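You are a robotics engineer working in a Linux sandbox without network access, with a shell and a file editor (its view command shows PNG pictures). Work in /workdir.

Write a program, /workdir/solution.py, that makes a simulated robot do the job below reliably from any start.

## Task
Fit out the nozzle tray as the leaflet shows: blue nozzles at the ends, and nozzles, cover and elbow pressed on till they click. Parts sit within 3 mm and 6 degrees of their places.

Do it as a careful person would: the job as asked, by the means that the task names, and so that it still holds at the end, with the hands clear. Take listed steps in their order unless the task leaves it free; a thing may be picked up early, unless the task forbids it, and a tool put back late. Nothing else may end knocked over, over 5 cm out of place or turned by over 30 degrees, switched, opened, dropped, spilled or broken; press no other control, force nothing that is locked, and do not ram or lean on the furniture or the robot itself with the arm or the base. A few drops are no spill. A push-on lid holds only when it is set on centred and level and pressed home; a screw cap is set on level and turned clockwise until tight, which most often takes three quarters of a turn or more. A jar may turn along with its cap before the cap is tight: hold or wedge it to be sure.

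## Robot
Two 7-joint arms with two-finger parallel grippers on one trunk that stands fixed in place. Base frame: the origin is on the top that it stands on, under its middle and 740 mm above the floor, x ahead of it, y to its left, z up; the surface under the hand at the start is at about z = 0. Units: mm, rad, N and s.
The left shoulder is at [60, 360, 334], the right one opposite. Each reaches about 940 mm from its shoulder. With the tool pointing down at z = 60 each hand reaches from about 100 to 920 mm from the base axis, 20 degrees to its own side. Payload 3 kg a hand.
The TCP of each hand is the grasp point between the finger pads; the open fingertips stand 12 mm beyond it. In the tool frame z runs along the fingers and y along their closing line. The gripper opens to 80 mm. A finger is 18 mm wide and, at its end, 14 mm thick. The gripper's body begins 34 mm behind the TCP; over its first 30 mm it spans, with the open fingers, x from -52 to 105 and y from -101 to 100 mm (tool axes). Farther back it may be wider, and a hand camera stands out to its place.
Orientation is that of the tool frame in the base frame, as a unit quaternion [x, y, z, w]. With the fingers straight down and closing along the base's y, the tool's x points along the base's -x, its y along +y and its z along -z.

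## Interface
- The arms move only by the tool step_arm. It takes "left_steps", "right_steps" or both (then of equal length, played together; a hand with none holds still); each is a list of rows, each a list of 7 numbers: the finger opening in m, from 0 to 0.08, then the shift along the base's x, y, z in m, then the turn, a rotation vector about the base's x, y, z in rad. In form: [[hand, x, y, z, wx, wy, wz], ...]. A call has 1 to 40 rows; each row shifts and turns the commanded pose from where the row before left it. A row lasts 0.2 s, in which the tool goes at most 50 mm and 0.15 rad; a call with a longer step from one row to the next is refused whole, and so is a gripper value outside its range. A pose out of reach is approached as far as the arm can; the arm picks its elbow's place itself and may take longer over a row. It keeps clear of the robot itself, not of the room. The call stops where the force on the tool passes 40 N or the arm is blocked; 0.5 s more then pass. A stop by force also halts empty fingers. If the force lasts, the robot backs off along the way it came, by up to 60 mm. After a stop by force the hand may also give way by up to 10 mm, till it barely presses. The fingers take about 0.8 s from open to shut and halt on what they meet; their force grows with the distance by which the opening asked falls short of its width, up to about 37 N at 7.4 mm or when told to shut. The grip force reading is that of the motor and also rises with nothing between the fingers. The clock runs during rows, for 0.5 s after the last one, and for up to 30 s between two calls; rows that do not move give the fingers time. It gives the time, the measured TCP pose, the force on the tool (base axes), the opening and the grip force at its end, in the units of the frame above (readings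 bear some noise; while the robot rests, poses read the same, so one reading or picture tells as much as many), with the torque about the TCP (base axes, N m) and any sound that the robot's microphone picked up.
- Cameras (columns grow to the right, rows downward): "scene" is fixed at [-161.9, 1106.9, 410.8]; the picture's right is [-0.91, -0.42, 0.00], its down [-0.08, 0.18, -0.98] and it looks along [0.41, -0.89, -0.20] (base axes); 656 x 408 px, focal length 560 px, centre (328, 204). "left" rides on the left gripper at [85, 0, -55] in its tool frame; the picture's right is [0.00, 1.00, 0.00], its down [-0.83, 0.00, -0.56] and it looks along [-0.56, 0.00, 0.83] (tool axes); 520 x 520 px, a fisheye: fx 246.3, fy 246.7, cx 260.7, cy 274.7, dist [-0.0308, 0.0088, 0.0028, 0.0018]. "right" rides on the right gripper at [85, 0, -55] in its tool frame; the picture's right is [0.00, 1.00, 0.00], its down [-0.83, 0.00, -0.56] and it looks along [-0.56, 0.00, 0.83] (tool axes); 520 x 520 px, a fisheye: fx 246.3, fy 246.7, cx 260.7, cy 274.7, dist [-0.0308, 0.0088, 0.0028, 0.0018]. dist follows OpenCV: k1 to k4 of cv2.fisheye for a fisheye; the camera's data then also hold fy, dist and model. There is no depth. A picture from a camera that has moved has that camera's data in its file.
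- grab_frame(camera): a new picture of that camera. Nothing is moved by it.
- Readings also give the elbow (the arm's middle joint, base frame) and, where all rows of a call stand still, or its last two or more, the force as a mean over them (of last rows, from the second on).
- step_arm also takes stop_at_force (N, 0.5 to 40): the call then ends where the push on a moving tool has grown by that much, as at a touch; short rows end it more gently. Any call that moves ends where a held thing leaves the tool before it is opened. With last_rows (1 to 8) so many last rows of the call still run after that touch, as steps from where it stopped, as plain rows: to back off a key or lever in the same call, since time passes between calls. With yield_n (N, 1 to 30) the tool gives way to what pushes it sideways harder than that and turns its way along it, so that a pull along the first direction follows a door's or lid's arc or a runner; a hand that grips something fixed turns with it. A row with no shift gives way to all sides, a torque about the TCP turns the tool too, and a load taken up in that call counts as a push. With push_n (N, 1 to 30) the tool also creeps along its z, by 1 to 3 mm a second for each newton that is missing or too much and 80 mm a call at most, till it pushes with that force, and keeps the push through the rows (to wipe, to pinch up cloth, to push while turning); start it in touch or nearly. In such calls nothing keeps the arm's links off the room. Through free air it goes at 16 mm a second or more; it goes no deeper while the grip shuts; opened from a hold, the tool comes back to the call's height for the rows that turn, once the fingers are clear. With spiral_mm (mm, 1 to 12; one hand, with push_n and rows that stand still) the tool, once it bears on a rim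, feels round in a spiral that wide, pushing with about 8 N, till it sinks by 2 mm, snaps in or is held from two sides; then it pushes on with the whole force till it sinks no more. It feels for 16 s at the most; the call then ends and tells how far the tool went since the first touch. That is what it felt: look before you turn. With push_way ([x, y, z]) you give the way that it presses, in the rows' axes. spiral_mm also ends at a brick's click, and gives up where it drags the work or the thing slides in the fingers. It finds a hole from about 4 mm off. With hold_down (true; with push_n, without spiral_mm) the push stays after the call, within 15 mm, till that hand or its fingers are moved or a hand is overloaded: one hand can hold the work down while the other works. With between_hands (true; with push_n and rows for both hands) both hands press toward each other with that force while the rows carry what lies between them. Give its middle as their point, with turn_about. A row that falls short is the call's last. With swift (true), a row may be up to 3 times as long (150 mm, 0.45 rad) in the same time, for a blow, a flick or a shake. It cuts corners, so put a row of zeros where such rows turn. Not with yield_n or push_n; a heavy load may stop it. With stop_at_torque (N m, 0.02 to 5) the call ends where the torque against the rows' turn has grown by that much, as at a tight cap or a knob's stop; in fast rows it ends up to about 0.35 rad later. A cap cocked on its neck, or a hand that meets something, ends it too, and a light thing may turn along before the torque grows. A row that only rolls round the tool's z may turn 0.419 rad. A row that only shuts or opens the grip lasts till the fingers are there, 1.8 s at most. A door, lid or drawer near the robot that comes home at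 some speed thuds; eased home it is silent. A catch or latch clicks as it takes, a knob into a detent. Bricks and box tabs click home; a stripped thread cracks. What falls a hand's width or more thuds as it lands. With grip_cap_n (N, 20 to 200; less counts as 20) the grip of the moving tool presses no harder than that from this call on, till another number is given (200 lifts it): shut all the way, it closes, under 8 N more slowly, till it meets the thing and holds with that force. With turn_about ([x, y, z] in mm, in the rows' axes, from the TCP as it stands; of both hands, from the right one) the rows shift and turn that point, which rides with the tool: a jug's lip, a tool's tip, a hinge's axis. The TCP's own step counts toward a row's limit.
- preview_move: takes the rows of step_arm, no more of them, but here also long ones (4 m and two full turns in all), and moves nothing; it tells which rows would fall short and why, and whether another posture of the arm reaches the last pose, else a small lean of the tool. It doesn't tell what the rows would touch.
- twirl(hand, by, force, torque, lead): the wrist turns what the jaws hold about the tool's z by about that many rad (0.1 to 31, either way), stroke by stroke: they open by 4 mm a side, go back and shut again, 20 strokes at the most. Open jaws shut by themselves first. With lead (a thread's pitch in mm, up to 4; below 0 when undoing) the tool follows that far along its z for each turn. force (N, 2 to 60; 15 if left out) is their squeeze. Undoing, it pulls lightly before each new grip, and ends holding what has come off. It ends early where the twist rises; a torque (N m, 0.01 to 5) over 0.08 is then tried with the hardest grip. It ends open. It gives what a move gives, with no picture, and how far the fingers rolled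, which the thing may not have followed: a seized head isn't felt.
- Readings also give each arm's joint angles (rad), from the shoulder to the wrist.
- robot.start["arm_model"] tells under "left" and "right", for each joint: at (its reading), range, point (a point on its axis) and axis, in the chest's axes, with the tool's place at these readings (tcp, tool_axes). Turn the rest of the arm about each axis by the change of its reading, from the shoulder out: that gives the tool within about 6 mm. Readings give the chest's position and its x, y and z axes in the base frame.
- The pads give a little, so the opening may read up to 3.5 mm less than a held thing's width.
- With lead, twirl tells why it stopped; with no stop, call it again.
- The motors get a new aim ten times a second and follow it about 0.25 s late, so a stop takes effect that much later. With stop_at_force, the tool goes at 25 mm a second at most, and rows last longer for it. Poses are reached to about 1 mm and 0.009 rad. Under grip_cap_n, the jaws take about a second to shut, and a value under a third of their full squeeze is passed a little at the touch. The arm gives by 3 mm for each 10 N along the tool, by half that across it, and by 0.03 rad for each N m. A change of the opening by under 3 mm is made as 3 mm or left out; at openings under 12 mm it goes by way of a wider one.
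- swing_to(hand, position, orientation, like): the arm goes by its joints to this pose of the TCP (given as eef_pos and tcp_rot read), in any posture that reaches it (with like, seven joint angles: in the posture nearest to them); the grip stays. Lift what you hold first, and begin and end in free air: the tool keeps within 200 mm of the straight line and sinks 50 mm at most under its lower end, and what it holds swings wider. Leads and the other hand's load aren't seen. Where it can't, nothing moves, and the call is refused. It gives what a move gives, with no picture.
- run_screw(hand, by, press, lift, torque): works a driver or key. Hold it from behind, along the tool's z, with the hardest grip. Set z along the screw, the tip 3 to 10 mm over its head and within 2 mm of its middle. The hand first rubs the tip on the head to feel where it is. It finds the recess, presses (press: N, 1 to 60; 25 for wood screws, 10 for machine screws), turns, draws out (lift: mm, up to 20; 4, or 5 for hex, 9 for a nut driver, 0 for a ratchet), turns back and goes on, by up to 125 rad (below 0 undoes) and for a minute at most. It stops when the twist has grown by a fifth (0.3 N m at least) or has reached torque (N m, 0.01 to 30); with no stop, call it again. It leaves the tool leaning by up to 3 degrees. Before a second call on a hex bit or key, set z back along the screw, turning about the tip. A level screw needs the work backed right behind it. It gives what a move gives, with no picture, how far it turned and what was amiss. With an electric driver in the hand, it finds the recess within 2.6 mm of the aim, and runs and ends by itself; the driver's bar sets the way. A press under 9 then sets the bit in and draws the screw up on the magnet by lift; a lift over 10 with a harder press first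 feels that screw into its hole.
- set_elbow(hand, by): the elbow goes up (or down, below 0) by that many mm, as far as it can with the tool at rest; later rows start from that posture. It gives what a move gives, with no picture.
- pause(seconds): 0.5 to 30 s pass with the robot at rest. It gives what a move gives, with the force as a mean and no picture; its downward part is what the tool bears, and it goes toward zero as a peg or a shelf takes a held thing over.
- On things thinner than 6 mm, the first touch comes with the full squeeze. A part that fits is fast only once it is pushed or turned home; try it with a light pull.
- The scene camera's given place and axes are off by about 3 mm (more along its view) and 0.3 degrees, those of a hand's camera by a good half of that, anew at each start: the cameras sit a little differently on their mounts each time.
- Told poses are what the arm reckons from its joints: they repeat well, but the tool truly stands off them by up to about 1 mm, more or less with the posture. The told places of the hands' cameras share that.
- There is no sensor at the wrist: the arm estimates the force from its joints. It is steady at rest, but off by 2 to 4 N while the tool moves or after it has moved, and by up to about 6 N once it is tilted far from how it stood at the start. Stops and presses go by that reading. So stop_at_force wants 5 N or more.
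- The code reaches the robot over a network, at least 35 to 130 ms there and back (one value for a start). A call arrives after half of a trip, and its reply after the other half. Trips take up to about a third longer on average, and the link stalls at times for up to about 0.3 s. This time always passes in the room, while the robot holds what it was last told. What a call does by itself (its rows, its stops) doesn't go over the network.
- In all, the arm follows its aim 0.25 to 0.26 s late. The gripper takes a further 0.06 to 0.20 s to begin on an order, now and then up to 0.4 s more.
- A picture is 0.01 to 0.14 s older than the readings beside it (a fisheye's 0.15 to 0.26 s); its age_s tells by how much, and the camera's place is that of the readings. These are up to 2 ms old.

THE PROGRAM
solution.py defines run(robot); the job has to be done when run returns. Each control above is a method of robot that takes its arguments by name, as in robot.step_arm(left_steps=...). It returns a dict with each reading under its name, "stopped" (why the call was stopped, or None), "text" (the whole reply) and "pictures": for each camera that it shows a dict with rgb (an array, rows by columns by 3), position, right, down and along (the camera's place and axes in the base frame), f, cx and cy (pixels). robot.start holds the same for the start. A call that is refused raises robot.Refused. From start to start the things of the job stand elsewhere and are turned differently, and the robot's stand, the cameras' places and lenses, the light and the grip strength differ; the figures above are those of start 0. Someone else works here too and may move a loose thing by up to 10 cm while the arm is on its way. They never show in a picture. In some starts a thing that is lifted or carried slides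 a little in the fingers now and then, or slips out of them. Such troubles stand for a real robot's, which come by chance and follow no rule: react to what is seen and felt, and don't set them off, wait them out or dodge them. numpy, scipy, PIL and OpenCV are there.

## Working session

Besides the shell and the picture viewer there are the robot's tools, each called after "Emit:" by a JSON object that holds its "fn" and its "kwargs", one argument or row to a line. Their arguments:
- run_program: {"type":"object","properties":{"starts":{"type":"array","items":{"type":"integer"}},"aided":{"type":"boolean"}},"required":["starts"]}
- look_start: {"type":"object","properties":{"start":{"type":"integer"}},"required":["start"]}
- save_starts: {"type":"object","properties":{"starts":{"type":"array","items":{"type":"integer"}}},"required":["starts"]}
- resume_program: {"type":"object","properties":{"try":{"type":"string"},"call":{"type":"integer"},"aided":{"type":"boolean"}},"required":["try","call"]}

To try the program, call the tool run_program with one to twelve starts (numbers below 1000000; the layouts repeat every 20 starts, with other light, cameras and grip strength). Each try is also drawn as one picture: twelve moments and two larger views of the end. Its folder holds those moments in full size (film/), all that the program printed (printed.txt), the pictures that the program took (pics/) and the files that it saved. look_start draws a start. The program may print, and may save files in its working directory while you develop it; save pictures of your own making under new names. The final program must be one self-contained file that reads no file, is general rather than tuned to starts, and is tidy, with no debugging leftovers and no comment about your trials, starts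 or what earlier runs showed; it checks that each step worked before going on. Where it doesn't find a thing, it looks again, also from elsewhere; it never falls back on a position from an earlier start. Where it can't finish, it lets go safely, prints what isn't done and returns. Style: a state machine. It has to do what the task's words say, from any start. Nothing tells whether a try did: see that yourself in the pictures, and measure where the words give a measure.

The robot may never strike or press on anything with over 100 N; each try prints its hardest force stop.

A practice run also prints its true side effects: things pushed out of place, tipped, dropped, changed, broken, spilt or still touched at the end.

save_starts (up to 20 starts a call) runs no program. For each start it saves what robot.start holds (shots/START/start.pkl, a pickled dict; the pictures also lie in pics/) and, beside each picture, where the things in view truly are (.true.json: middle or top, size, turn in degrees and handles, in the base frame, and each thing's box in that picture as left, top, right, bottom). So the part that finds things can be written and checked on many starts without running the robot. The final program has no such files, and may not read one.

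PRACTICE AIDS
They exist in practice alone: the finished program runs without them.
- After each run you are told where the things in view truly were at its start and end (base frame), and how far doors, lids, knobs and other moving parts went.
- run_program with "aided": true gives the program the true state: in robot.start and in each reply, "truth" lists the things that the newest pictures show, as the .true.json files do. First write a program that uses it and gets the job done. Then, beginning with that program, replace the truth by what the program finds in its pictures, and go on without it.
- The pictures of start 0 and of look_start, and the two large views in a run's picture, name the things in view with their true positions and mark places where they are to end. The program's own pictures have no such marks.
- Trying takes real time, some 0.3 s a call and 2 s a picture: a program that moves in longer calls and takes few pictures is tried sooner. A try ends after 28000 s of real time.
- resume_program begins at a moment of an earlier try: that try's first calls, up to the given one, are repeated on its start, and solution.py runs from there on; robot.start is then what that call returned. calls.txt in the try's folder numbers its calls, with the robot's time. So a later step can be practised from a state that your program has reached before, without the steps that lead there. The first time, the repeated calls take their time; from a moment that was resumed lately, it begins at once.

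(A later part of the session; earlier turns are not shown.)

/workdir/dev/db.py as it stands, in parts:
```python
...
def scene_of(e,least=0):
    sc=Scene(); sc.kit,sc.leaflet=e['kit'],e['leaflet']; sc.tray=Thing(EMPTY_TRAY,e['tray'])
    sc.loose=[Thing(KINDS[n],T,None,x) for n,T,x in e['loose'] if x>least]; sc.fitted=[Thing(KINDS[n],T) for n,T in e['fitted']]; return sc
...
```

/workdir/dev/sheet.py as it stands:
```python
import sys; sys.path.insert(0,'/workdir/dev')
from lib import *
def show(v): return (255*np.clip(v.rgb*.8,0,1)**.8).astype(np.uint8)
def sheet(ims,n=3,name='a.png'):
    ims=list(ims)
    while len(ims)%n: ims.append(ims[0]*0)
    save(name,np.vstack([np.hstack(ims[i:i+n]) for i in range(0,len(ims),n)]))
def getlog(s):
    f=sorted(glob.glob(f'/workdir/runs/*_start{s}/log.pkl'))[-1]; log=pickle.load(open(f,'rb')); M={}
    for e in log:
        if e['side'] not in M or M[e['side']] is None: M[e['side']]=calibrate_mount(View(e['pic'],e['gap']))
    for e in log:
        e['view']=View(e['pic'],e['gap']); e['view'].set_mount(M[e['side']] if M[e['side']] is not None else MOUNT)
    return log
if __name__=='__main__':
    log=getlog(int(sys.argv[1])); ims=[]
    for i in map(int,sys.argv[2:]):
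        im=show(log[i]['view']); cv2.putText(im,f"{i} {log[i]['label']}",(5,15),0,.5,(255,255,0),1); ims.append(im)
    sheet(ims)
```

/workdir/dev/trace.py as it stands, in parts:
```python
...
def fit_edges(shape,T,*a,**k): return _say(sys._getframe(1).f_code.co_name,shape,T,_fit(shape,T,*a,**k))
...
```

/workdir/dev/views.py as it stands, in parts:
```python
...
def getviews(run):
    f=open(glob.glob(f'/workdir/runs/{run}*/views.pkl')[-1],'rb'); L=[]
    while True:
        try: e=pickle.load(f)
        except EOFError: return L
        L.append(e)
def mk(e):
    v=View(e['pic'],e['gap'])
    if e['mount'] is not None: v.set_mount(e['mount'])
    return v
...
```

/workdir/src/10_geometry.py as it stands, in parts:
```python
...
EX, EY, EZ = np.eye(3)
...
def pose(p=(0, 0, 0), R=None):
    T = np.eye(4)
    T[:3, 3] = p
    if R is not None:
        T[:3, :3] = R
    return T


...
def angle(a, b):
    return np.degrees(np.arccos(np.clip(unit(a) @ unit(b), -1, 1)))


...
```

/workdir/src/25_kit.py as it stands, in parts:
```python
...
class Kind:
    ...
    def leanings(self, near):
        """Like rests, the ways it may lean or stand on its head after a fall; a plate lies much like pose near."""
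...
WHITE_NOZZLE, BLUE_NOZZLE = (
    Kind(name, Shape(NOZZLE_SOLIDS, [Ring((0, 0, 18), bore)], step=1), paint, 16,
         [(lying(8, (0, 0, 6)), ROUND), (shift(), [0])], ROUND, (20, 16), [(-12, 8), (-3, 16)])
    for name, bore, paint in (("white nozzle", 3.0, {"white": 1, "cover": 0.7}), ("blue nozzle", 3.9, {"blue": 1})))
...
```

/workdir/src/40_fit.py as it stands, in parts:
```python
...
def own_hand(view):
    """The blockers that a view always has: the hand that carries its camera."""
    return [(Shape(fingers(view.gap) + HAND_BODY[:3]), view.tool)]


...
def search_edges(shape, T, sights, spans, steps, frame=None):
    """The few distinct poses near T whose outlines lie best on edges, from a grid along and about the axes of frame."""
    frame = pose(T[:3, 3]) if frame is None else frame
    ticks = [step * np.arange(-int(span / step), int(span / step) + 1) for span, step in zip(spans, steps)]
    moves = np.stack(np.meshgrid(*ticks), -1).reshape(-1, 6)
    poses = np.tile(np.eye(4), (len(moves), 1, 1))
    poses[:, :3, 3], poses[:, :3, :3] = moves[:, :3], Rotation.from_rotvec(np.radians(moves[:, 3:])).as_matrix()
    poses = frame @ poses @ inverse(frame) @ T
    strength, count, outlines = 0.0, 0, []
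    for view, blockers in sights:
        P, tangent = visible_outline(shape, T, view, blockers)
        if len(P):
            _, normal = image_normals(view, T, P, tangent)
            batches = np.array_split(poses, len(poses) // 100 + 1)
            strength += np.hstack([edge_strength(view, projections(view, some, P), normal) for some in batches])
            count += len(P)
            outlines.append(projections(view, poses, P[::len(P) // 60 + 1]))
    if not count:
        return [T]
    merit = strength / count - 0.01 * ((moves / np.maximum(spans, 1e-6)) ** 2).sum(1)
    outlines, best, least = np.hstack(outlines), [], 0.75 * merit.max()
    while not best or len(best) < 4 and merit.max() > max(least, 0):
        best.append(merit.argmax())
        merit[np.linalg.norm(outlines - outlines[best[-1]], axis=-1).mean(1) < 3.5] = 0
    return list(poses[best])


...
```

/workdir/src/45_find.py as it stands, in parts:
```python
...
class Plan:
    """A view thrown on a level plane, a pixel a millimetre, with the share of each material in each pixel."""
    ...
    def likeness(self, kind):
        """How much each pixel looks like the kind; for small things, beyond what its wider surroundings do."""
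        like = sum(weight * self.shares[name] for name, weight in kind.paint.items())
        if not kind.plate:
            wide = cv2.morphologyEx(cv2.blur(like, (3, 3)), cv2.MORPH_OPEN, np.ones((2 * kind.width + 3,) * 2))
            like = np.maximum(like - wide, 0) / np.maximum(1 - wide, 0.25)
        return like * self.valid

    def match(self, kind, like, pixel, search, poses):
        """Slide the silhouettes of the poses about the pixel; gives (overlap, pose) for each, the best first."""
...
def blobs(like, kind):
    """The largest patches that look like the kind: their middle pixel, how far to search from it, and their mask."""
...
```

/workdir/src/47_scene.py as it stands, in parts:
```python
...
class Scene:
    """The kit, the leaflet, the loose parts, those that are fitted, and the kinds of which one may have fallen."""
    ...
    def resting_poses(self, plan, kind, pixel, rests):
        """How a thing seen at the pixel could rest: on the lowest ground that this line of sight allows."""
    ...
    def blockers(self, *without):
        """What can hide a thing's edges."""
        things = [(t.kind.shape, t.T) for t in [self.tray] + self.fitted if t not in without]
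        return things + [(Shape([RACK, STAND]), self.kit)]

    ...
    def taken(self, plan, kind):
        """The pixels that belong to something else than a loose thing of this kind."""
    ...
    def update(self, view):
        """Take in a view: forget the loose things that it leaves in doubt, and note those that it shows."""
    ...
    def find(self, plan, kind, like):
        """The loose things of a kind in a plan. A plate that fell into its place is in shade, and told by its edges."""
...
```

```bash
cd /workdir; sed -n 330,610p src/60_*.py; cat /tmp/c4.py; cat dev/trace.py dev/db.py dev/resume.sh dev/build.sh
```

```text
        self.travel(arm, raised(self.grip.tool, HOVER), self.grip.opening)
        sights = [self.sight(arm.look())]
        spans = (3 + 12 * part.kind.plate, 3, 0, 0, 0, 0)
        starts = search_edges(part.kind.shape, part.T, sights, spans, (1,) * 6, level(part.T))
        fit = fit_best(part.kind.shape, starts, sights, (1.5, 1.5, 0.6, 1, 1, 3))
        if fit.support < 0.42:
            self.scene.loose.remove(part)
            self.clue = part.middle
            raise Trouble("it is not under the hand")
        if not self.misses and part.kind.misfit(fit.T, self.seat) < SEATED:
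            self.scene.loose.remove(part)
            self.count_as_fitted(arm)
            return self.press
        moved = fit.T @ inverse(part.T)
        turned = turn(EZ, heading(moved[:3, 0])) @ self.grip.tool
        tool = pose(apply(moved, self.grip.tool[:3, 3]), turned[:3, :3])
        self.grip, part.T = self.grip._replace(tool=tool), fit.T
        return self.pick

    def pick(self):
        """Go down round the part, shut the fingers on it, and lift it."""
        arm, tool = self.grip.arm, self.grip.tool
        arm.move(raised(tool, HOVER - 8))
        short = arm.feel(tool, step=3)
        if short > 3:
            raise Trouble(f"the fingers met something {short:.0f} mm early")
        if short:
            arm.slide([raised(arm.aim, 1.5)])
        self.close_on(arm, self.grip.width, self.part.T)
        self.scene.loose.remove(self.part)
        if not self.draw_up():
            return self.release
        self.check_hold()
        return self.route

    def route(self):
        """The holder fits the part itself, passes it on, or lays it down for a better grip."""
        if self.grip.makeshift or self.setbacks >= MOST_SETBACKS:
            return self.lay_down
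        ways = ((self.planner.fitting(self.step, self.holder, self.hold).cost, self.present),
                (self.planner.taking(self.step, self.holder, self.hold, self.held_gap).cost, self.hand_over),
                (LAY_DOWN_COST + 3, self.lay_down))
        return min(ways, key=lambda way: way[0])[1]

    def hand_over(self):
        """The holder offers the part with its top to the other hand, which finds it there and takes it."""
        giver, kind = self.holder, self.part.kind
        taker = self.planner.other(giver)
        meeting = self.planner.meeting(giver, self.hold)
        grip = self.planner.taking(self.step, giver, self.hold, self.held_gap).pose
        self.travel(giver, upright(meeting))
        giver.move(meeting)
        self.check_hold()
        T = giver.measured @ self.hold
        ready = T @ grip @ shift(z=-100)
        taker.swing(at_height(ready, SWING_HEIGHT), ELBOW_OUT + [-2.8 if abs(yaw_of(ready)) > 90 else 0.35])
        taker.go(taker.line(ready) + taker.line(T @ grip @ shift(z=-32), 30, ready), kind.top[1] + 16)
        view = taker.look()
        sights = [(view, own_hand(view) + [(hand_shape(giver.gap), meeting)])]
        starts = search_edges(kind.shape, T, sights, (6, 2, 5, 0, 15, 0), (1.5, 1, 1.25, 1, 5, 1), meeting)
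        fit = fit_best(kind.shape, starts, sights, (2, 1.5, 2, 6, 3, 1.5), meeting, (5, 3, 2, 1.5))
        self.check_hold()
        if fit.support < 0.35:
            raise Trouble("it is not made out in the other hand")
        taker.move(fit.T @ grip @ shift(z=-20))
        if taker.feel(fit.T @ grip, step=3) > 2:
            raise Trouble("the taking hand met something early")
        if taker.grip(0) > kind.top[1] + 0.8:
            # It has caught the giver's pads: it takes a little less of the part.
            taker.grip(kind.top[1] + 12)
            taker.move(taker.aim @ shift(z=-2.5))
        self.close_on(taker, kind.top[1], fit.T)
        giver.grip(giver.gap + 12)
        giver.move(giver.aim @ shift(z=-80), step=20)
        self.send_home(giver)
        taker.move(upright(taker.aim))
        taker.raise_elbow()
        self.check_hold()
        return self.route

    def lay_down(self):
        """Put the part on a free place, from where it can be taken in a better grip."""
        arm = self.holder
        T = self.planner.laying(self.part, arm, self.hold).pose
        if T is None:
            raise Trouble("there is no free place for it")
        tool = T @ inverse(self.hold)
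        above = at_height(upright(tool), TRAVEL_HEIGHT)
        self.travel(arm, above)
        arm.move(raised(tool, HOVER), step=20)
        self.check_hold()
        if arm.feel(raised(tool, -1), step=4) > 15:
            arm.unreached.append(tool)
            raise Trouble("its place on the board is not free")
        self.let_go()
        arm.move(raised(arm.aim, 30), step=10)
        arm.move(above)
        self.scene.loose.append(Thing(self.part.kind, T, self.part.view))
        self.fumbles += 1
        return self.choose

    # ---- states: fitting

    def present(self):
        """Bring the part over its seat, measuring both on the way down."""
        arm = self.holder
        self.seat, self.seat_turn = self.scene.seat(self.step), self.planner.fitting(self.step, arm, self.hold).pose
        above = at_height(self.seat_tool(), TRAVEL_HEIGHT + 12 * self.setbacks)
        aside = pose(-(35, 10)[self.setbacks % 2] * unit(above[:3, 0] * (1, 1, 0))) @ above
        self.travel(arm, aside if arm.reaches(aside) else above)
        views = []
        self.measure(views)
        goal = raised(self.seat_tool(), self.step.depth + 8)
        arm.move(at_height(goal, arm.aim[2, 3]))
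        if arm.feel(goal, step=5):
            self.clue, self.setbacks = self.seat[:3, 3], MOST_SETBACKS
            raise Trouble("something stands in its way")
        self.measure(views)
        return self.slip_in if self.part.kind.plate else self.insert

    def slip_in(self):
        """Dip a far corner of a plate into the tray, slide it up to the end wall, and lower the rest after it."""
        arm, corner = self.holder, np.array([146, 27, self.part.kind.points[:, 2].min()])
        far = turn(EZ, 0 if self.seat[:3, 1] @ self.scene.kit[:3, 1] > 0 else 180)
        path, start = [], arm.aim
        for along, aside, sunk, pitch, roll in WAYS_IN[self.part.kind]:
            tilted = pose(corner) @ turn(EY, pitch) @ turn(EX, -roll) @ pose(-corner)
            move = far @ shift(along, aside, self.step.depth - sunk) @ tilted @ far
            goal = self.seat @ move @ inverse(self.seat) @ self.seat_tool()
            path += arm.line(goal, 2, start) + [goal]
            start = goal
        arm.slide(path, stop_at_force=15)
        return self.insert

    def insert(self):
        """Lower the part toward its seat till it touches; after a miss, the next try is a little aside."""
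        arm, step, tool = self.holder, self.step, self.seat_tool()
        if not step.kind.plate:
            tool = tool @ shift(*ASIDE[self.misses % len(ASIDE)])
            arm.move(raised(tool, step.depth + 4))
        short = arm.feel(raised(tool, -1), step=1.5) - 1
        self.check_hold()
        if short > step.depth + 3:
            raise Trouble(f"it has met something {short:.0f} mm above its seat")
        return self.wring if short > (3 if step.clicks else 1) and not step.kind.plate else self.push_home

    def wring(self):
        """Work in a part that is tight, or that sticks on the rim, by turning it to and fro."""
        arm, step, home = self.holder, self.step, self.seat_tool()[2, 3]
        if step.clicks:
            arm.push(16, home + 3.5, WRING, skid=1.4)
        else:
            arm.push(25, home - 0.3, WRING, skid=2)
        self.square_up()
        return self.push_home

    def push_home(self):
        """Push a part that has gone in till it clicks."""
        arm, step = self.holder, self.step
        if step.clicks and not self.clicked and self.offset[2] < step.caught + 3:
            arm.push(23, self.seat_tool()[2, 3] - 3, skid=1.4)
            if not self.clicked:
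                self.square_up()
        self.check_hold()
        high, beside = self.offset[2], np.hypot(*self.offset[:2])
        if not self.clicked and (high > step.caught or beside > 4):
            self.misses += 1
            raise Trouble(f"it has landed {high:.0f} mm above its seat and {beside:.0f} mm beside it")
        return self.release

    def release(self):
        """Let go of a part that is fast in the tray."""
        seated = self.offset[2] < 2 and not self.step.clicks
        arm = self.let_go()
        self.count_as_fitted(arm)
        arm.move(raised(arm.aim, 24), step=6)
        return self.check_tray if seated else self.press

    def press(self):
        """Press the part level, and home if it has not clicked yet, with the shut fingertips."""
        arm = self.fitter
        top = apply(self.part.T, (0, 0, self.part.kind.points[:, 2].max()))
        tool = pointing_down(top + TIP * EZ, yaw_of(arm.aim))
        arm.move(raised(tool, 14), 0)
        arm.feel(raised(tool, -3), step=1.5)
        if not self.clicked:
            arm.push(34, tool[2, 3] - 3)
        arm.push(14, tool[2, 3] - 3)
        arm.move(raised(tool, 14))
        return self.check_tray

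    def check_tray(self):
        """See that the light tray still stands between its clamps; a doubt is tested from higher up."""
        arm = self.fitter
        for rise in (0, 45):
            arm.move(raised(self.checkpoint(), rise), 50)
            self.high_end = self.lifted_end(arm.look())
            if not self.high_end:
                return self.check
        return self.reseat

    def reseat(self):
        """One end of the tray hangs on its clamp: take the tray by its sides and slide it up to the other clamp."""
        arm, back = self.fitter, self.fitter.aim
        tool, slid = self.planner.tray_grip(arm), 0
        self.travel(arm, raised(tool, 45), 80)
        if arm.feel(tool, step=3) < 3:
            arm.grip(0)
            slid = 15 - arm.feel(pose(-15 * self.high_end * self.scene.kit[:3, 0]) @ tool, force=10, step=1)
            arm.grip(80)
        self.travel(arm, back)
        return self.check_tray if slid > 2.5 else self.check

    def check(self):
        """See that the part sits in its seat."""
        arm, step, seat = self.fitter, self.step, self.part.T
        arm.move(self.checkpoint())
        sights = [self.sight(arm.look(), self.part)]
        starts = search_edges(step.kind.shape, seat, sights, (2, 2, 0, 0, 0, 0), (1,) * 6)
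        fit = fit_best(step.kind.shape, starts, sights, (1.5, 1.5, 1, 1, 1, 5))
        seen = fit.support > 0.4 and step.kind.misfit(fit.T, seat) < SEATED
        if not self.clicked and (not seen or step.clicks and self.misses < 2):
            self.misses += 1
            self.scene.fitted.remove(self.part)
            self.scene.note(Thing(step.kind, fit.T, sights[0][0]))
            raise Trouble("it has not clicked" if seen else "it does not sit in its seat")
        if step.clicks and not (seen and self.clicked):
            print(f"The {step.kind.name} was not both heard to click and seen in its seat.")
        self.part.T = level((fit.T if seen else seat) @ inverse(self.seat_turn))
        self.steps.pop(0)
        self.begin_step()
        return self.choose

    # ---- states: troubles and the end

    def recover(self):
        """Get the hands into free air, then go on with what is still held or look for the part again."""
        self.fumbles += self.holder is None
        if self.holder and not self.holding():
            self.clue, self.holder = self.holder.aim[:3, 3], None
        self.scene.fallen.add(self.step.kind)
        for arm in self.arms:
            if arm is not self.holder and not arm.at_home:
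                arm.grip(max(arm.opening, arm.gap + RELEASE))
                with suppress(Trouble):
                    arm.move(arm.aim @ shift(z=-80), step=10)
        if self.scene.kit is None:
            return self.survey
        if self.holder:
            self.setbacks += 1
            return self.route if self.draw_up() else self.release
        if self.part in self.scene.fitted:
            return self.press if self.step.clicks and not self.clicked else self.check
        return self.choose

    def finish(self):
        """Set down what is still held, take the hands clear, and tell how far the job got."""
        for action in (self.set_down, lambda: self.send_home(self.left), lambda: self.send_home(self.right)):
            try:
                action()
            except (Trouble, self.robot.Refused) as trouble:
                print(f"At the end: {trouble}")
        left = ", ".join(step.kind.name for step in self.steps)
        print(f"Not done: {left}" if left else "The tray is fitted out.")

    def set_down(self):
        """Lay down what is held; failing that, let it go where it touches ground."""
        with suppress(Trouble):
            if self.holding() and self.draw_up():
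                self.part.T = self.holder.aim @ self.hold
                self.lay_down()
        if self.holding():
            self.holder.feel(at_height(self.holder.aim, TIP))
            arm = self.let_go()
            arm.move(raised(arm.aim, 30), step=10)


def run(robot):
    Job(robot).run()
from db import *
from kin import fk,ik,margin
np.set_printoptions(suppress=True,precision=1)
L=getviews('068_start5004')
for i in (61,62,63,64,69):
    e=L[i]; sc=scene_of(e); sc.loose=[t for t in sc.loose if t.kind is not BLUE_NOZZLE]; sc.fallen={BLUE_NOZZLE}; sc.update(mk(e))
    print(i,e['label'],[(t.T[:3,3].round(1),t.T[2,2].round(2),round(t.score,2)) for t in sc.loose if t.kind is BLUE_NOZZLE])
sc=scene_of(L[62]); sc.loose=[t for t in sc.loose if t.kind is not BLUE_NOZZLE]
pl=Planner(sc,[FA('left'),FA('right')])
for st,tilt in ((STEPS[6],180),(STEPS[7],156),(STEPS[9],180),(STEPS[6],133)):
  for p in ((311,127,12),(400,-100,12),(480,0,12),(300,320,0),(200,-330,12)):
    k=st.kind; T=pose(p)@k.grounded(turn(EZ,40)@turn(EY,tilt)); t=Thing(k,T); sc.loose.append(t); t0=time.time()
    g=pl.picking(st,t); sc.loose.remove(t)
    if not g.arm: print(k.name,p,'none'); continue
    hold=inverse(g.tool)@T; c=pl.laying(t,g.arm,hold); tool=c.pose@inverse(hold)
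    az,_,_,roll=g.arm.polar(tool)[:4]; s=g.arm.sign
    q,err=ik(g.arm.side,tool,np.array([np.radians(-s*az),0,0,2.4,0,.9,np.radians(s*roll-45)]))
    print(k.name,p,g.arm.side,f"cost {g.cost:.1f} w{g.width:.0f} room {g.room:.1f} lean {angle(g.tool[:3,2],-EZ):.0f} | lay {c.cost:.1f} at {tool[:3,3]} yaw {yaw_of(tool):.0f} lean {angle(tool[:3,2],-EZ):.0f} room {sc.room(tool,45):.1f} tilt {angle(c.pose[:3,2],EZ):.0f} q {q} {err:.3f} {time.time()-t0:.0f}s")


# ======== dev tracing
import pickle, time, sys
_LOG=[]; _OUT=open('trace.txt','w'); _TRUTH=[None]; _JOB=[None]
def tp(*a): print(*a,file=_OUT,flush=True)
def _f(T):
    return f"{np.round(T[:3,3],1)} r{np.round(np.degrees(Rotation.from_matrix(T[:3,:3]).as_rotvec()),1)}"
def _wrap_state(name):
    f=getattr(Job,name)
    def g(self):
        t=time.process_time(); tp(f"== {name} [{self.steps[0].kind.name if self.steps else ''}] t={self.left.readings['time_s']} call={_CALLS[0]}")
        _snap(self,name)
        if self.left.readings['time_s']>3500 and name not in('finish','lay_down'): print('WATCHDOG'); return None
        try: r=f(self)
        except Exception as e: tp('   !!',type(e).__name__,e); raise
        finally: _dump()
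        if name in('choose','inspect','make_room') and self.grip and self.grip.arm and self.part:
            g_=self.grip; tp(f"   part {self.part.middle.round(1)} up={self.part.upright} sc={self.part.score:.2f} grip {g_.arm.side} cost {g_.cost:.1f}{' M'*g_.makeshift} w{g_.width:.1f} o{g_.opening:.0f} at {g_.tool[:3,3].round(1)} yaw {yaw_of(g_.tool):.0f} lean {angle(g_.tool[:3,2],-EZ):.0f} room {self.scene.room(g_.tool,g_.opening):.1f} cpu {time.process_time()-t:.1f}")
        return r
    g.__name__=name; setattr(Job,name,g)
for _n in 'survey choose search inspect make_room rake approach pick route hand_over lay_down present slip_in insert wring push_home release press check_tray reseat check recover finish'.split(): _wrap_state(_n)
_CALLS=[0]; _SAVED=[0]
def _dump():
    with open('views.pkl','ab') as f:
        while _LOG: pickle.dump(_LOG.pop(0),f)
_take=Arm.take
def take(self,reply):
    v=_take(self,reply); v.index=_SAVED[0]; _SAVED[0]+=1; j=_JOB[0]
    _LOG.append(dict(side=self.side,pic=reply['pictures'][self.side],gap=self.gap,mount=self.mount,truth=reply.get('truth'),label=sys._getframe(2).f_code.co_name,
        hold=None if not j or j.holder is None else j.hold.copy(),part=None if not j or not j.part else (j.part.kind.name,j.part.T.copy()),
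        kit=j and j.scene.kit,leaflet=j and j.scene.leaflet,tray=j and j.scene.tray and j.scene.tray.T,loose=j and [(t.kind.name,t.T,t.score) for t in j.scene.loose],fitted=j and [(t.kind.name,t.T) for t in j.scene.fitted]))
    _TRUTH[0]=reply.get('truth'); tp(f"   view {v.index} {self.side} {_LOG[-1]['label']} tool {v.tool[:3,3].round(1)} aimerr {(v.tool-self.aim)[:3,3].round(1) if hasattr(self,'aim') else ''}")
    return v
Arm.take=take
_fit=fit_edges
_NM={id(WHITE_NOZZLE.shape):'drip',id(BLUE_NOZZLE.shape):'drip',id(CONE):'cone',id(ELBOW):'elbow',id(LINER):'liner',id(COVER):'cover',id(EMPTY_TRAY.shape):'nozzle tray'}
def _say(who,shape,T,r):
    if who not in('best_fit','calibrate_mount','<listcomp>','fit_best'):
        s=''
        if _TRUTH[0] and id(shape) in _NM:
            P=shape.surface(10); c=apply(r.T,(P.min(0)+P.max(0))/2); c=c if shape is not ELBOW else apply(r.T,(10,0,6))
            ts=[t for t in _TRUTH[0] if _NM[id(shape)] in t['name']]
            if ts:
                t=min(ts,key=lambda t:np.linalg.norm(c-t['centre'])); s=f" ERR {(c-t['centre']).round(1)} tilt {angle(r.T[:3,2],EZ):.1f}/{t['tilt']} yaw {heading(r.T[:3,0]):.1f}/{t['yaw']}"
        tp(f"   fit {who} {_NM.get(id(shape))} sup {r.support:.2f} at {r.T[:3,3].round(1)} d {(r.T-T)[:3,3].round(1)}{s}")
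    return r
def fit_edges(shape,T,*a,**k): return _say(sys._getframe(1).f_code.co_name,shape,T,_fit(shape,T,*a,**k))
_fb=fit_best
def fit_best(shape,S,*a,**k): return _say(sys._getframe(1).f_code.co_name,shape,S[0],_fb(shape,S,*a,**k))
_fih=Job.find_in_hand
def find_in_hand(self,view):
    old=self.hold; _fih(self,view); d=self.hold@inverse(old); tp('   hold',self.hold[:3,3].round(1),'change',(self.hold-old)[:3,3].round(1),np.degrees(rotation_between(old,self.hold)).round(1))
Job.find_in_hand=find_in_hand
_follow=Arm.follow
def follow(self,path,opening=None,**o):
    r=_follow(self,path,opening,**o); who=sys._getframe(1).f_code.co_name; who=sys._getframe(2).f_code.co_name if who=='follow2' else who
    if who=='slide': tp(f"   joints {self.side} {self.aim[:3,3].round(0)} yaw {yaw_of(self.aim):.0f} lean {angle(self.aim[:3,2],-EZ):.0f} {np.round(r[self.side+'_joint angles'],1)}")
    if who!='slide' or r['halted'] or r.get('heard'):
        tp(f"   {who} {self.side} {o or ''} at {self.measured[:3,3].round(1)} goal {path[-1][:3,3].round(1)} F {r[self.side+'_ft_force']} gap {self.gap} {r.get('heard') or ''} {(r['halted'] or '').split('hand): ')[-1][:50]}", [l for l in r['text'].splitlines() if 'first touch' in l] if 'spiral_mm' in o else '')
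    return r
Arm.follow=follow
_swing=Arm.swing
def swing(self,goal,like=None):
    b=np.round(self.readings[self.side+'_joint angles'],1); _swing(self,goal,like); tp(f"   swing {self.side} {b} -> {np.round(self.readings[self.side+'_joint angles'],1)} err {(self.measured-goal)[:3,3].round(1)}")
Arm.swing=swing
class _Counting:
    def __init__(s,r): s.r=r; s.start=r.start; s.Refused=r.Refused
    def __getattr__(s,n):
        _CALLS[0]+=1; return getattr(s.r,n)
import io,base64,types
_FIXED=list(PARTS)+[EMPTY_TRAY]+list(STEPS)
class _P(pickle.Pickler):
    def persistent_id(s,o):
        for i,x in enumerate(_FIXED):
            if o is x: return str(i)
        if isinstance(o,_Counting): return 'robot'
        if isinstance(o,dict) and 'rgb' in o and 'position' in o: return 'none'
        if isinstance(o,np.ndarray) and o.size>100000: return 'none'
        if isinstance(o,type) and globals().get(o.__name__) is o and o.__module__==__name__: return 'c'+o.__name__
def _snap(j,name):
    b=io.BytesIO(); _P(b).dump((name,j,_SAVED[0]))
    with open('snaps.txt','a') as f: print(_CALLS[0],name,base64.b64encode(b.getvalue()).decode(),file=f)
RESUME=None
Rod.fillet=0.0
def run(robot):
    global MOST_TROUBLES; MOST_TROUBLES=DEV_TROUBLES
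    np.set_printoptions(suppress=True); r=_Counting(robot)
    if RESUME:
        View.eye=np.array([250.,-150.,250.])
        class U(pickle.Unpickler):
            def persistent_load(s,i): return r if i=='robot' else None if i=='none' else globals()[i[1:]] if i[0]=='c' else _FIXED[int(i)]
        name,j,_SAVED[0]=U(io.BytesIO(base64.b64decode(RESUME[1]))).load(); _CALLS[0]=RESUME[0]; _SAVED[0]=0
        for k,v in dict(clue=None,rakes=0).items(): j.__dict__.setdefault(k,v)
        j.troubles=0
        _JOB[0]=j; first=getattr(j,name)
        if 'experiment' in globals(): experiment(j); _dump(); return
        real=j.survey; j.survey=lambda:(j.__dict__.pop('survey'),first)[1]
    else: j=Job(r)
    _JOB[0]=j; j.run(); _dump(); tp('END',j.left.readings['time_s'],[s.kind.name for s in j.steps])
DEV_TROUBLES=9
from views import *
import time
NM={'tray liner':'liner','tray cover':'cover','splash cone':'cone','feed elbow':'elbow','blue drip nozzle':'blue nozzle','white drip nozzle':'white nozzle'}
class FA(Arm):
    def __init__(s,side):
        s.side=side; s.sign=1 if side=='left' else -1; s.shoulder=np.array([60.,s.sign*360,334]); s.unreached=[]
def centre(t):
    P=t.kind.points; return apply(t.T,(P.min(0)+P.max(0))/2)
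def entries(s): return getviews(f'03[56]_start{s}')
def truths(L):
    seen=[]
    for e in L:
        for t in e['truth'] or []:
            if not any(t['name']==s['name'] and np.linalg.norm(np.subtract(t['centre'],s['centre']))<8 for s in seen): seen.append(t)
    return seen
def scene_of(e,least=0):
    sc=Scene(); sc.kit,sc.leaflet=e['kit'],e['leaflet']; sc.tray=Thing(EMPTY_TRAY,e['tray'])
    sc.loose=[Thing(KINDS[n],T,None,x) for n,T,x in e['loose'] if x>least]; sc.fitted=[Thing(KINDS[n],T) for n,T in e['fitted']]; return sc
def report(sc,tr,tag):
    out=[]; used=set()
    for t in tr:
        if t['name'] in NM:
            c=[x for x in sc.loose if x.kind.name==NM[t['name']] and np.linalg.norm(centre(x)-t['centre'])<15]
            used|=set(map(id,c))
            if not c: out.append('MISS '+t['name']+str(t['centre'])); continue
            x=c[0]; e=centre(x)-t['centre']; tilt=angle(x.T[:3,2],EZ)
            bad=np.abs(e).max()>3.5 or abs(tilt-t['tilt'])>15
            out.append(f"{'BAD ' if bad else ''}{x.kind.name[:2]} {x.score:.2f}"+(f" {e.round(1)} tilt {tilt:.0f}" if bad else ''))
    for x in sc.loose:
        if id(x) not in used: out.append(f'FALSE {x.kind.name} {centre(x).round()} {x.score:.2f}')
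    print(tag,'; '.join(out))
if __name__=='__main__':
    for s in range(40,60):
        L=entries(s); report(scene_of(L[-1]),truths(L),s)
#!/bin/bash
# usage: resume.sh RUN CALL [STATE] [extra.py]
cd /workdir; L=$(grep "^$2 $3" runs/$1*/snaps.txt | head -1); set -- "$1" "$2" "$3" "$4"
echo "RESUME=($2,'$(echo $L | cut -d' ' -f3)')" > /tmp/res.py; echo "resume at $(echo $L | cut -d' ' -f1,2)"
dev/build.sh dev/trace.py /tmp/res.py $4
#!/bin/bash
# usage: build.sh [extra files...]  -> solution.py
cd /workdir; cat src/*.py "$@" > solution.py; python -m py_compile solution.py
```

```bash
cd /workdir/dev; cat views.py; cat > /tmp/c5.py <<'E'
from db import *
import base
np.set_printoptions(suppress=True,precision=2)
L=getviews('068_start5004')
import sys
G=sys.modules[Scene.__module__].__dict__ if Scene.__module__ in sys.modules else Scene.update.__globals__
fe=G['fit_edges']; di=G['distinct']
def d2(m,most):
    r=di(m,most)
    print('   distinct',[(round(o,2),T[2,2].round(2),T[:3,3].round(0).tolist()) for o,T in r]); return r
def f2(shape,T,*a,**k):
    r=fe(shape,T,*a,**k); print('      fit',T[2,2].round(2),'->',r.T[2,2].round(2),r.T[:3,3].round(1),round(r.support,2)); return r
for i in (61,62,63,64,69):
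    e=L[i]; sc=scene_of(e); sc.loose=[t for t in sc.loose if t.kind is not BLUE_NOZZLE]; sc.fallen={BLUE_NOZZLE}
    v=mk(e); plan=Plan(v); like=plan.likeness(BLUE_NOZZLE)
    G['distinct']=d2; G['fit_edges']=f2
    print(i,e['label'],v.tool[:3,3].round(), v.eye.round())
    for t in sc.find(plan,BLUE_NOZZLE,like): print('  =>',t.T[:3,3].round(1),t.T[2,2].round(2),round(t.score,2))
    G['distinct']=di; G['fit_edges']=fe
E
PYTHONPATH=.:$PYTHONPATH python /tmp/c5.py; PYTHONPATH=.:$PYTHONPATH python views.py 068_start5004 61 62 63 64 69
```

```text
from sheet import *
def getviews(run):
    f=open(glob.glob(f'/workdir/runs/{run}*/views.pkl')[-1],'rb'); L=[]
    while True:
        try: e=pickle.load(f)
        except EOFError: return L
        L.append(e)
def mk(e):
    v=View(e['pic'],e['gap'])
    if e['mount'] is not None: v.set_mount(e['mount'])
    return v
def rect(v,T,w,h,s,gam=.5):
    a,b=np.meshgrid((np.arange(int(w*s))-w*s/2)/s,-(np.arange(int(h*s))-h*s/2)/s)
    P=apply(T,np.stack([a,b,0*a],-1)); return (255*np.clip(v.sample(v.project(P))*.8,0,1)**gam).astype(np.uint8)
KINDS={k.name:k for k in PARTS}
def overlay(e,v=None):
    v=v or mk(e); im=cv2.resize(show(v),None,fx=2,fy=2,interpolation=cv2.INTER_CUBIC)
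    def dr(shape,T,c):
        P,_=visible_outline(shape,T,v)
        for u in v.project(apply(T,P)): cv2.circle(im,tuple(int(round(2*a+.5)) for a in u),0,c,-1)
    for n,T,_ in e['loose'] or []: dr(KINDS[n].shape,T,(0,255,0))
    if e['hold'] is not None: dr(KINDS[e['part'][0]].shape,v.tool@e['hold'],(255,0,255))
    return im
if __name__=='__main__':
    L=getviews(sys.argv[1]); ims=[]
    for i in map(int,sys.argv[2:]):
        im=show(mk(L[i])); cv2.putText(im,f"{i} {L[i]['side']} {L[i]['label']}",(5,15),0,.5,(255,255,0),1); ims.append(im[:440])
    sheet(ims,min(3,len(ims)))
61 check [250.  14. 100.] [292.  88. 152.]
   distinct [(0.57, np.float64(0.0), [322.0, 129.0, 20.0]), (0.56, np.float64(0.0), [307.0, 135.0, 20.0]), (0.55, np.float64(0.0), [321.0, 124.0, 20.0])]
      fit 0.0 -> -0.0 [323.1 129.3  19.9] 0.61
      fit 0.0 -> -0.0 [306.7 136.3  20. ] 0.3
      fit 0.0 -> -0.0 [322.3 125.6  20.2] 0.63
   distinct [(0.89, np.float64(-0.91), [312.0, 127.0, 32.0]), (0.84, np.float64(-0.91), [313.0, 126.0, 32.0]), (0.81, np.float64(-0.91), [311.0, 128.0, 32.0]), (0.75, np.float64(0.87), [315.0, 132.0, 24.0])]
      fit -0.91 -> -0.95 [312.4 128.4  32. ] 0.62
      fit -0.91 -> -0.91 [313.8 127.6  31.3] 0.52
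      fit -0.91 -> -0.9 [311.  128.3  31.5] 0.47
      fit 0.87 -> 0.88 [315.8 132.9  24.3] 0.86
  => [315.8 132.9  24.3] 0.88 0.75
62 inspect [365. 161. 105.] [291. 115. 161.]
   distinct [(0.61, np.float64(0.0), [321.0, 128.0, 20.0]), (0.61, np.float64(0.0), [322.0, 124.0, 20.0]), (0.6, np.float64(0.0), [312.0, 136.0, 20.0])]
      fit 0.0 -> -0.03 [323.  127.5  20. ] 0.27
      fit 0.0 -> -0.02 [322.1 124.1  20. ] 0.37
      fit 0.0 -> -0.01 [312.6 137.1  20. ] 0.28
   distinct [(0.94, np.float64(-1.0), [313.0, 127.0, 30.0]), (0.94, np.float64(-1.0), [313.0, 127.0, 30.0]), (0.94, np.float64(-1.0), [313.0, 127.0, 30.0]), (0.94, np.float64(-1.0), [313.0, 127.0, 30.0]), (0.94, np.float64(-1.0), [313.0, 127.0, 30.0]), (0.82, np.float64(1.0), [311.0, 126.0, 24.0])]
      fit -1.0 -> -0.99 [311.6 126.9  30.4] 0.63
      fit -1.0 -> -0.99 [311.6 126.9  30.4] 0.6
      fit -1.0 -> -0.99 [311.6 126.9  30.4] 0.62
      fit -1.0 -> -0.99 [311.6 126.9  30.4] 0.61
      fit -1.0 -> -0.99 [311.6 126.9  30.3] 0.63
      fit 1.0 -> 0.99 [312.2 127.2  23.3] 0.95
  => [312.2 127.2  23.3] 0.99 0.83
63 approach [311. 126.  90.] [250.  93. 168.]
   distinct [(0.64, np.float64(0.0), [325.0, 134.0, 20.0]), (0.63, np.float64(0.0), [324.0, 131.0, 20.0]), (0.63, np.float64(0.0), [310.0, 126.0, 20.0])]
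      fit 0.0 -> 0.01 [323.8 134.5  20. ] 0.42
      fit 0.0 -> 0.02 [324.8 131.2  20.2] 0.33
      fit 0.0 -> -0.02 [309.2 125.1  19.6] 0.42
   distinct [(0.87, np.float64(-0.91), [313.0, 128.0, 32.0]), (0.85, np.float64(0.87), [317.0, 130.0, 24.0]), (0.84, np.float64(-0.68), [311.0, 127.0, 30.0]), (0.8, np.float64(-0.91), [313.0, 129.0, 32.0]), (0.79, np.float64(-0.91), [314.0, 127.0, 32.0])]
      fit -0.91 -> -0.89 [314.3 128.4  31.8] 0.75
      fit 0.87 -> 0.89 [317.3 130.1  24.2] 0.72
      fit -0.68 -> -0.67 [310.4 125.3  30.1] 0.36
      fit -0.91 -> -0.87 [314.4 129.2  31.3] 0.48
      fit -0.91 -> -0.91 [314.  128.5  31.9] 0.6
  => [314.3 128.4  31.8] -0.89 0.75
64 inspect [363. 156. 106.] [287. 114. 162.]
   distinct [(0.62, np.float64(0.0), [321.0, 128.0, 20.0]), (0.62, np.float64(0.0), [321.0, 124.0, 20.0]), (0.61, np.float64(0.0), [321.0, 132.0, 20.0])]
      fit 0.0 -> -0.01 [321.6 128.1  20. ] 0.31
      fit 0.0 -> -0.03 [321.5 123.5  20. ] 0.46
      fit 0.0 -> -0.02 [322.6 132.8  20. ] 0.31
   distinct [(0.94, np.float64(-1.0), [313.0, 128.0, 30.0]), (0.94, np.float64(-1.0), [313.0, 128.0, 30.0]), (0.94, np.float64(-1.0), [313.0, 128.0, 30.0]), (0.94, np.float64(-1.0), [313.0, 128.0, 30.0]), (0.94, np.float64(-1.0), [313.0, 128.0, 30.0]), (0.82, np.float64(1.0), [311.0, 127.0, 24.0])]
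      fit -1.0 -> -0.99 [311.8 126.8  30.4] 0.51
      fit -1.0 -> -0.99 [311.7 126.9  30.4] 0.45
      fit -1.0 -> -0.99 [311.8 126.8  30.4] 0.48
      fit -1.0 -> -0.99 [311.6 127.1  30.4] 0.48
      fit -1.0 -> -0.99 [311.8 126.8  30.4] 0.49
      fit 1.0 -> 0.99 [311.8 127.5  23.3] 0.85
  => [311.8 127.5  23.3] 0.99 0.78
69 approach [312. 126.  90.] [244. 109. 167.]
   distinct [(0.65, np.float64(0.0), [326.0, 130.0, 20.0]), (0.64, np.float64(0.0), [310.0, 126.0, 20.0]), (0.64, np.float64(0.0), [326.0, 127.0, 20.0])]
      fit 0.0 -> 0.01 [325.5 130.1  20. ] 0.38
      fit 0.0 -> -0.01 [308.5 125.9  19.6] 0.4
      fit 0.0 -> 0.01 [325.3 127.4  20.3] 0.32
   distinct [(0.86, np.float64(-0.68), [311.0, 126.0, 30.0]), (0.84, np.float64(-0.91), [313.0, 127.0, 32.0]), (0.84, np.float64(0.87), [317.0, 128.0, 24.0]), (0.81, np.float64(0.64), [320.0, 128.0, 23.0]), (0.8, np.float64(-1.0), [317.0, 127.0, 30.0])]
      fit -0.68 -> -0.69 [310.4 125.2  30.2] 0.37
      fit -0.91 -> -0.9 [314.1 127.2  32.4] 0.65
      fit 0.87 -> 0.89 [317.8 128.1  24. ] 0.7
      fit 0.64 -> 0.6 [320.  129.1  23.4] 0.47
      fit -1.0 -> -1.0 [315.9 127.5  30.1] 0.55
  => [317.8 128.1  24. ] 0.89 0.71
```

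View /workdir/v/a.png

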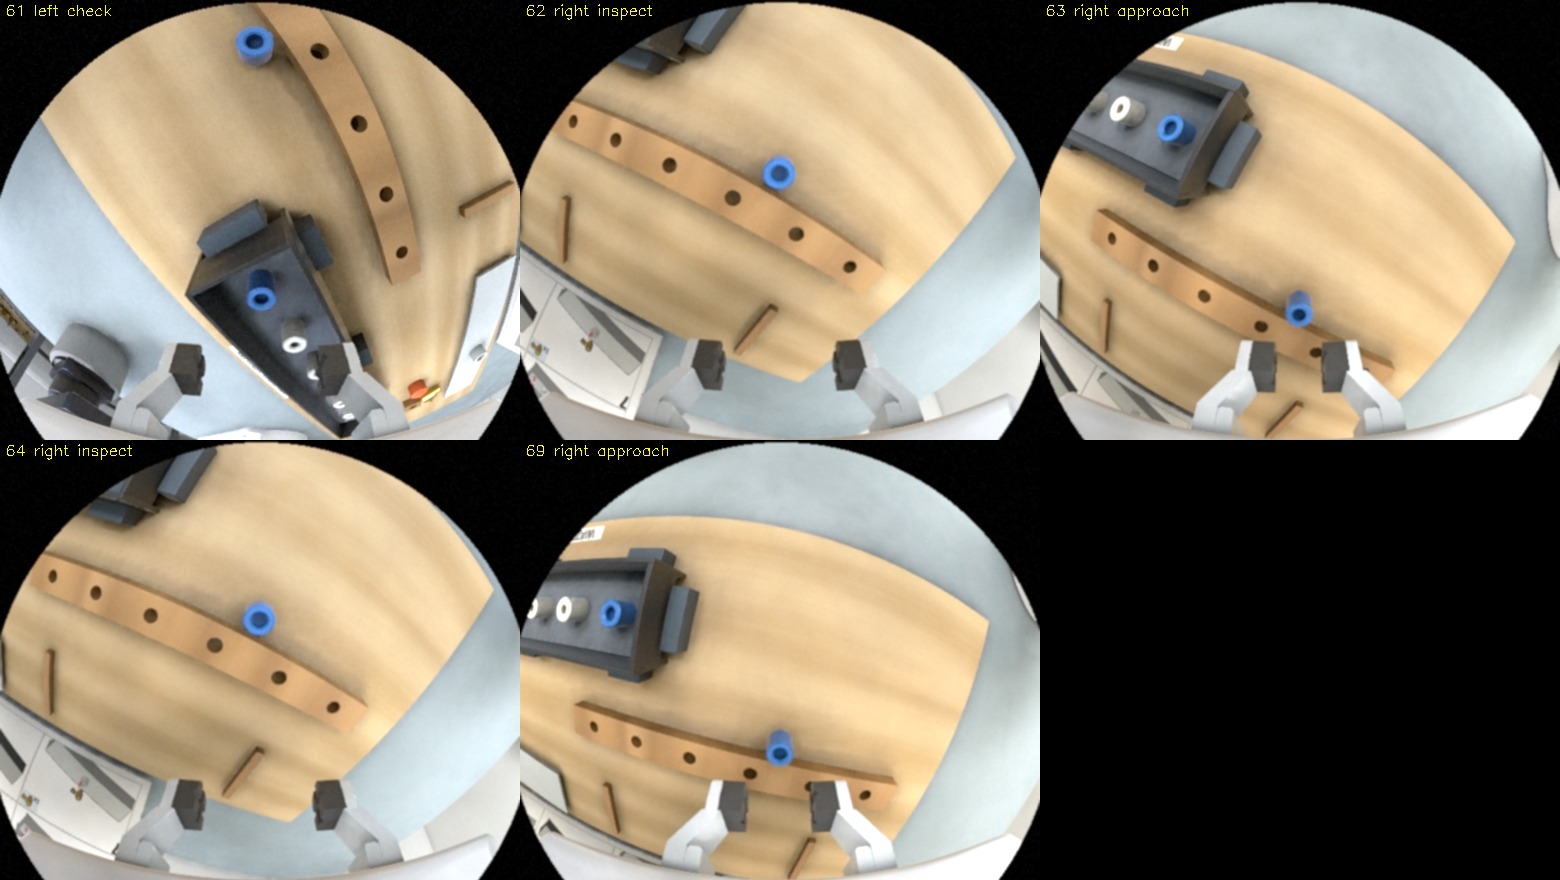

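```bash
cd /workdir/dev; cat > /tmp/c6.py <<'E'
from db import *
np.set_printoptions(suppress=True,precision=2)
L=getviews('068_start5004')
k=BLUE_NOZZLE
for i in (61,62,63,64,69):
    e=L[i]; sc=scene_of(e); sc.loose=[t for t in sc.loose if t.kind is not BLUE_NOZZLE]; sc.fallen={BLUE_NOZZLE}
    v=mk(e); plan=Plan(v); like=plan.likeness(k)*~sc.taken(plan,k)
    sights=[(v,sc.blockers()+own_hand(v))]
    for pixel,search,blob in blobs(like,k):
        print(i,pixel,search)
        m=plan.match(k,like,pixel,search,sc.resting_poses(plan,k,pixel,k.leanings(pose())))
        seen=set()
        for o,T in m:
            t=round(angle(T[:3,2],EZ))
            if t in seen: continue
            seen.add(t); f=fit_edges(k.shape,T,sights,(2,2,1.5,6,6,8))
            print('   tilt',t,round(o,2),T[:3,3],'fit',round(f.support,2),round(angle(f.T[:3,2],EZ)),f.T[:3,3])
E
PYTHONPATH=.:$PYTHONPATH python /tmp/c6.py; tail -30 ../runs/068_start5004/printed.txt | cut -c1-200 | head -5; ls ../runs/068_start5004
```

```text
61 [233.22 254.69] 10
   tilt 156 0.89 [312.38 127.5   31.7 ] fit 0.62 161 [312.44 128.43  31.96]
   tilt 30 0.75 [315.12 131.58  24.39] fit 0.86 28 [315.79 132.91  24.28]
   tilt 180 0.73 [313.44 129.42  30.  ] fit 0.44 179 [312.83 128.19  30.13]
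   tilt 133 0.64 [311.92 126.73  30.13] fit 0.45 123 [311.42 126.4   30.09]
   tilt 0 0.64 [311.31 125.16  24.  ] fit 0.96 1 [311.51 125.44  23.04]
   tilt 50 0.61 [317.   135.18  22.78] fit 0.35 47 [317.26 134.06  23.09]
   tilt 90 0.57 [307.99 137.07  20.  ] fit 0.59 90 [308.33 137.84  19.71]
   tilt 70 0.55 [318.02 137.1   19.86] fit 0.44 72 [318.89 136.5   19.71]
   tilt 110 0.52 [319.02 135.32  25.67] fit 0.38 112 [318.72 134.5   25.58]
62 [248.29 237.78] 10
   tilt 180 0.94 [313.38 127.33  30.  ] fit 0.63 173 [311.6  126.88  30.41]
   tilt 156 0.89 [310.72 126.77  31.7 ] fit 0.74 167 [312.36 126.61  32.64]
   tilt 0 0.82 [311.24 126.25  24.  ] fit 0.95 6 [312.21 127.18  23.32]
   tilt 30 0.75 [317.66 130.07  24.39] fit 0.89 16 [315.23 128.    23.61]
   tilt 133 0.63 [310.9  125.91  30.13] fit 0.33 129 [309.9  125.89  30.25]
   tilt 50 0.62 [320.88 131.76  22.78] fit 0.39 48 [320.82 132.73  22.71]
   tilt 90 0.62 [314.44 136.49  20.  ] fit 0.22 92 [315.17 136.9   20.04]
   tilt 70 0.6 [306.34 123.13  19.86] fit 0.28 75 [306.23 122.78  19.86]
   tilt 110 0.57 [318.   131.81  25.67] fit 0.2 110 [317.65 131.02  25.62]
63 [303.77 273.81] 12
   tilt 156 0.87 [313.27 127.85  31.7 ] fit 0.75 152 [314.31 128.37  31.76]
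   tilt 30 0.85 [316.51 129.71  24.39] fit 0.72 28 [317.25 130.09  24.22]
   tilt 133 0.84 [310.74 126.52  30.13] fit 0.36 132 [310.4  125.27  30.15]
   tilt 50 0.79 [319.42 130.8   22.78] fit 0.51 54 [319.17 131.67  23.14]
   tilt 180 0.78 [315.45 129.09  30.  ] fit 0.54 176 [315.07 129.02  30.06]
   tilt 0 0.7 [310.05 125.87  24.  ] fit 0.92 1 [310.4  125.82  23.69]
   tilt 70 0.69 [322.82 133.14  19.86] fit 0.62 68 [321.9  133.6   19.56]
   tilt 110 0.66 [310.56 125.99  25.67] fit 0.55 113 [308.94 124.6   24.85]
   tilt 90 0.64 [323.5  133.52  20.  ] fit 0.5 83 [323.09 134.29  19.92]
64 [253.75 241.1 ] 10
   tilt 180 0.94 [313.09 127.6   30.  ] fit 0.51 171 [311.83 126.78  30.4 ]
   tilt 156 0.92 [310.53 126.67  31.7 ] fit 0.53 166 [311.87 127.18  33.18]
   tilt 0 0.82 [310.93 126.51  24.  ] fit 0.85 7 [311.79 127.49  23.34]
   tilt 30 0.78 [317.35 130.33  24.39] fit 0.87 17 [314.84 128.46  23.62]
   tilt 133 0.66 [309.39 126.8   30.13] fit 0.33 129 [309.34 126.88  30.23]
   tilt 50 0.64 [320.62 132.05  22.78] fit 0.4 46 [320.5  132.63  22.81]
   tilt 90 0.62 [321.76 126.31  20.  ] fit 0.37 93 [322.23 126.23  19.47]
   tilt 70 0.61 [306.17 123.44  19.86] fit 0.3 72 [305.71 123.64  19.86]
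   tilt 110 0.58 [320.56 129.63  25.67] fit 0.17 105 [320.9  129.77  25.84]
69 [308.38 252.71] 13
   tilt 133 0.86 [310.57 125.6   30.13] fit 0.37 133 [310.36 125.15  30.25]
   tilt 156 0.84 [313.18 126.74  31.7 ] fit 0.65 154 [314.12 127.16  32.37]
   tilt 30 0.84 [316.79 127.7   24.39] fit 0.7 27 [317.83 128.08  24.  ]
   tilt 50 0.81 [319.92 128.25  22.78] fit 0.47 53 [320.   129.14  23.37]
   tilt 180 0.8 [316.54 127.37  30.  ] fit 0.55 175 [315.95 127.5   30.06]
   tilt 0 0.72 [311.12 126.25  24.  ] fit 0.79 2 [310.25 125.82  23.74]
   tilt 70 0.7 [324.56 129.93  19.86] fit 0.56 68 [323.47 130.11  19.47]
   tilt 110 0.68 [309.51 125.79  25.67] fit 0.51 112 [308.25 125.21  25.03]
   tilt 90 0.66 [325.44 128.19  20.  ] fit 0.45 83 [325.27 128.72  19.82]
white nozzle: it has slipped out of the fingers
blue nozzle: the right arm was halted: stopped in row 5 (right hand): the held thing left the tool; the commanded pose is now the measured one
blue nozzle: the fingers closed to 15.0 mm, not on 8 mm
blue nozzle: the fingers closed to 0.0 mm, not on 8 mm
blue nozzle: the fingers closed to 0.0 mm, not on 8 mm
calls.txt
film
film.png
pics
printed.txt
snaps.txt
solution.py
trace.txt
views.pkl
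```

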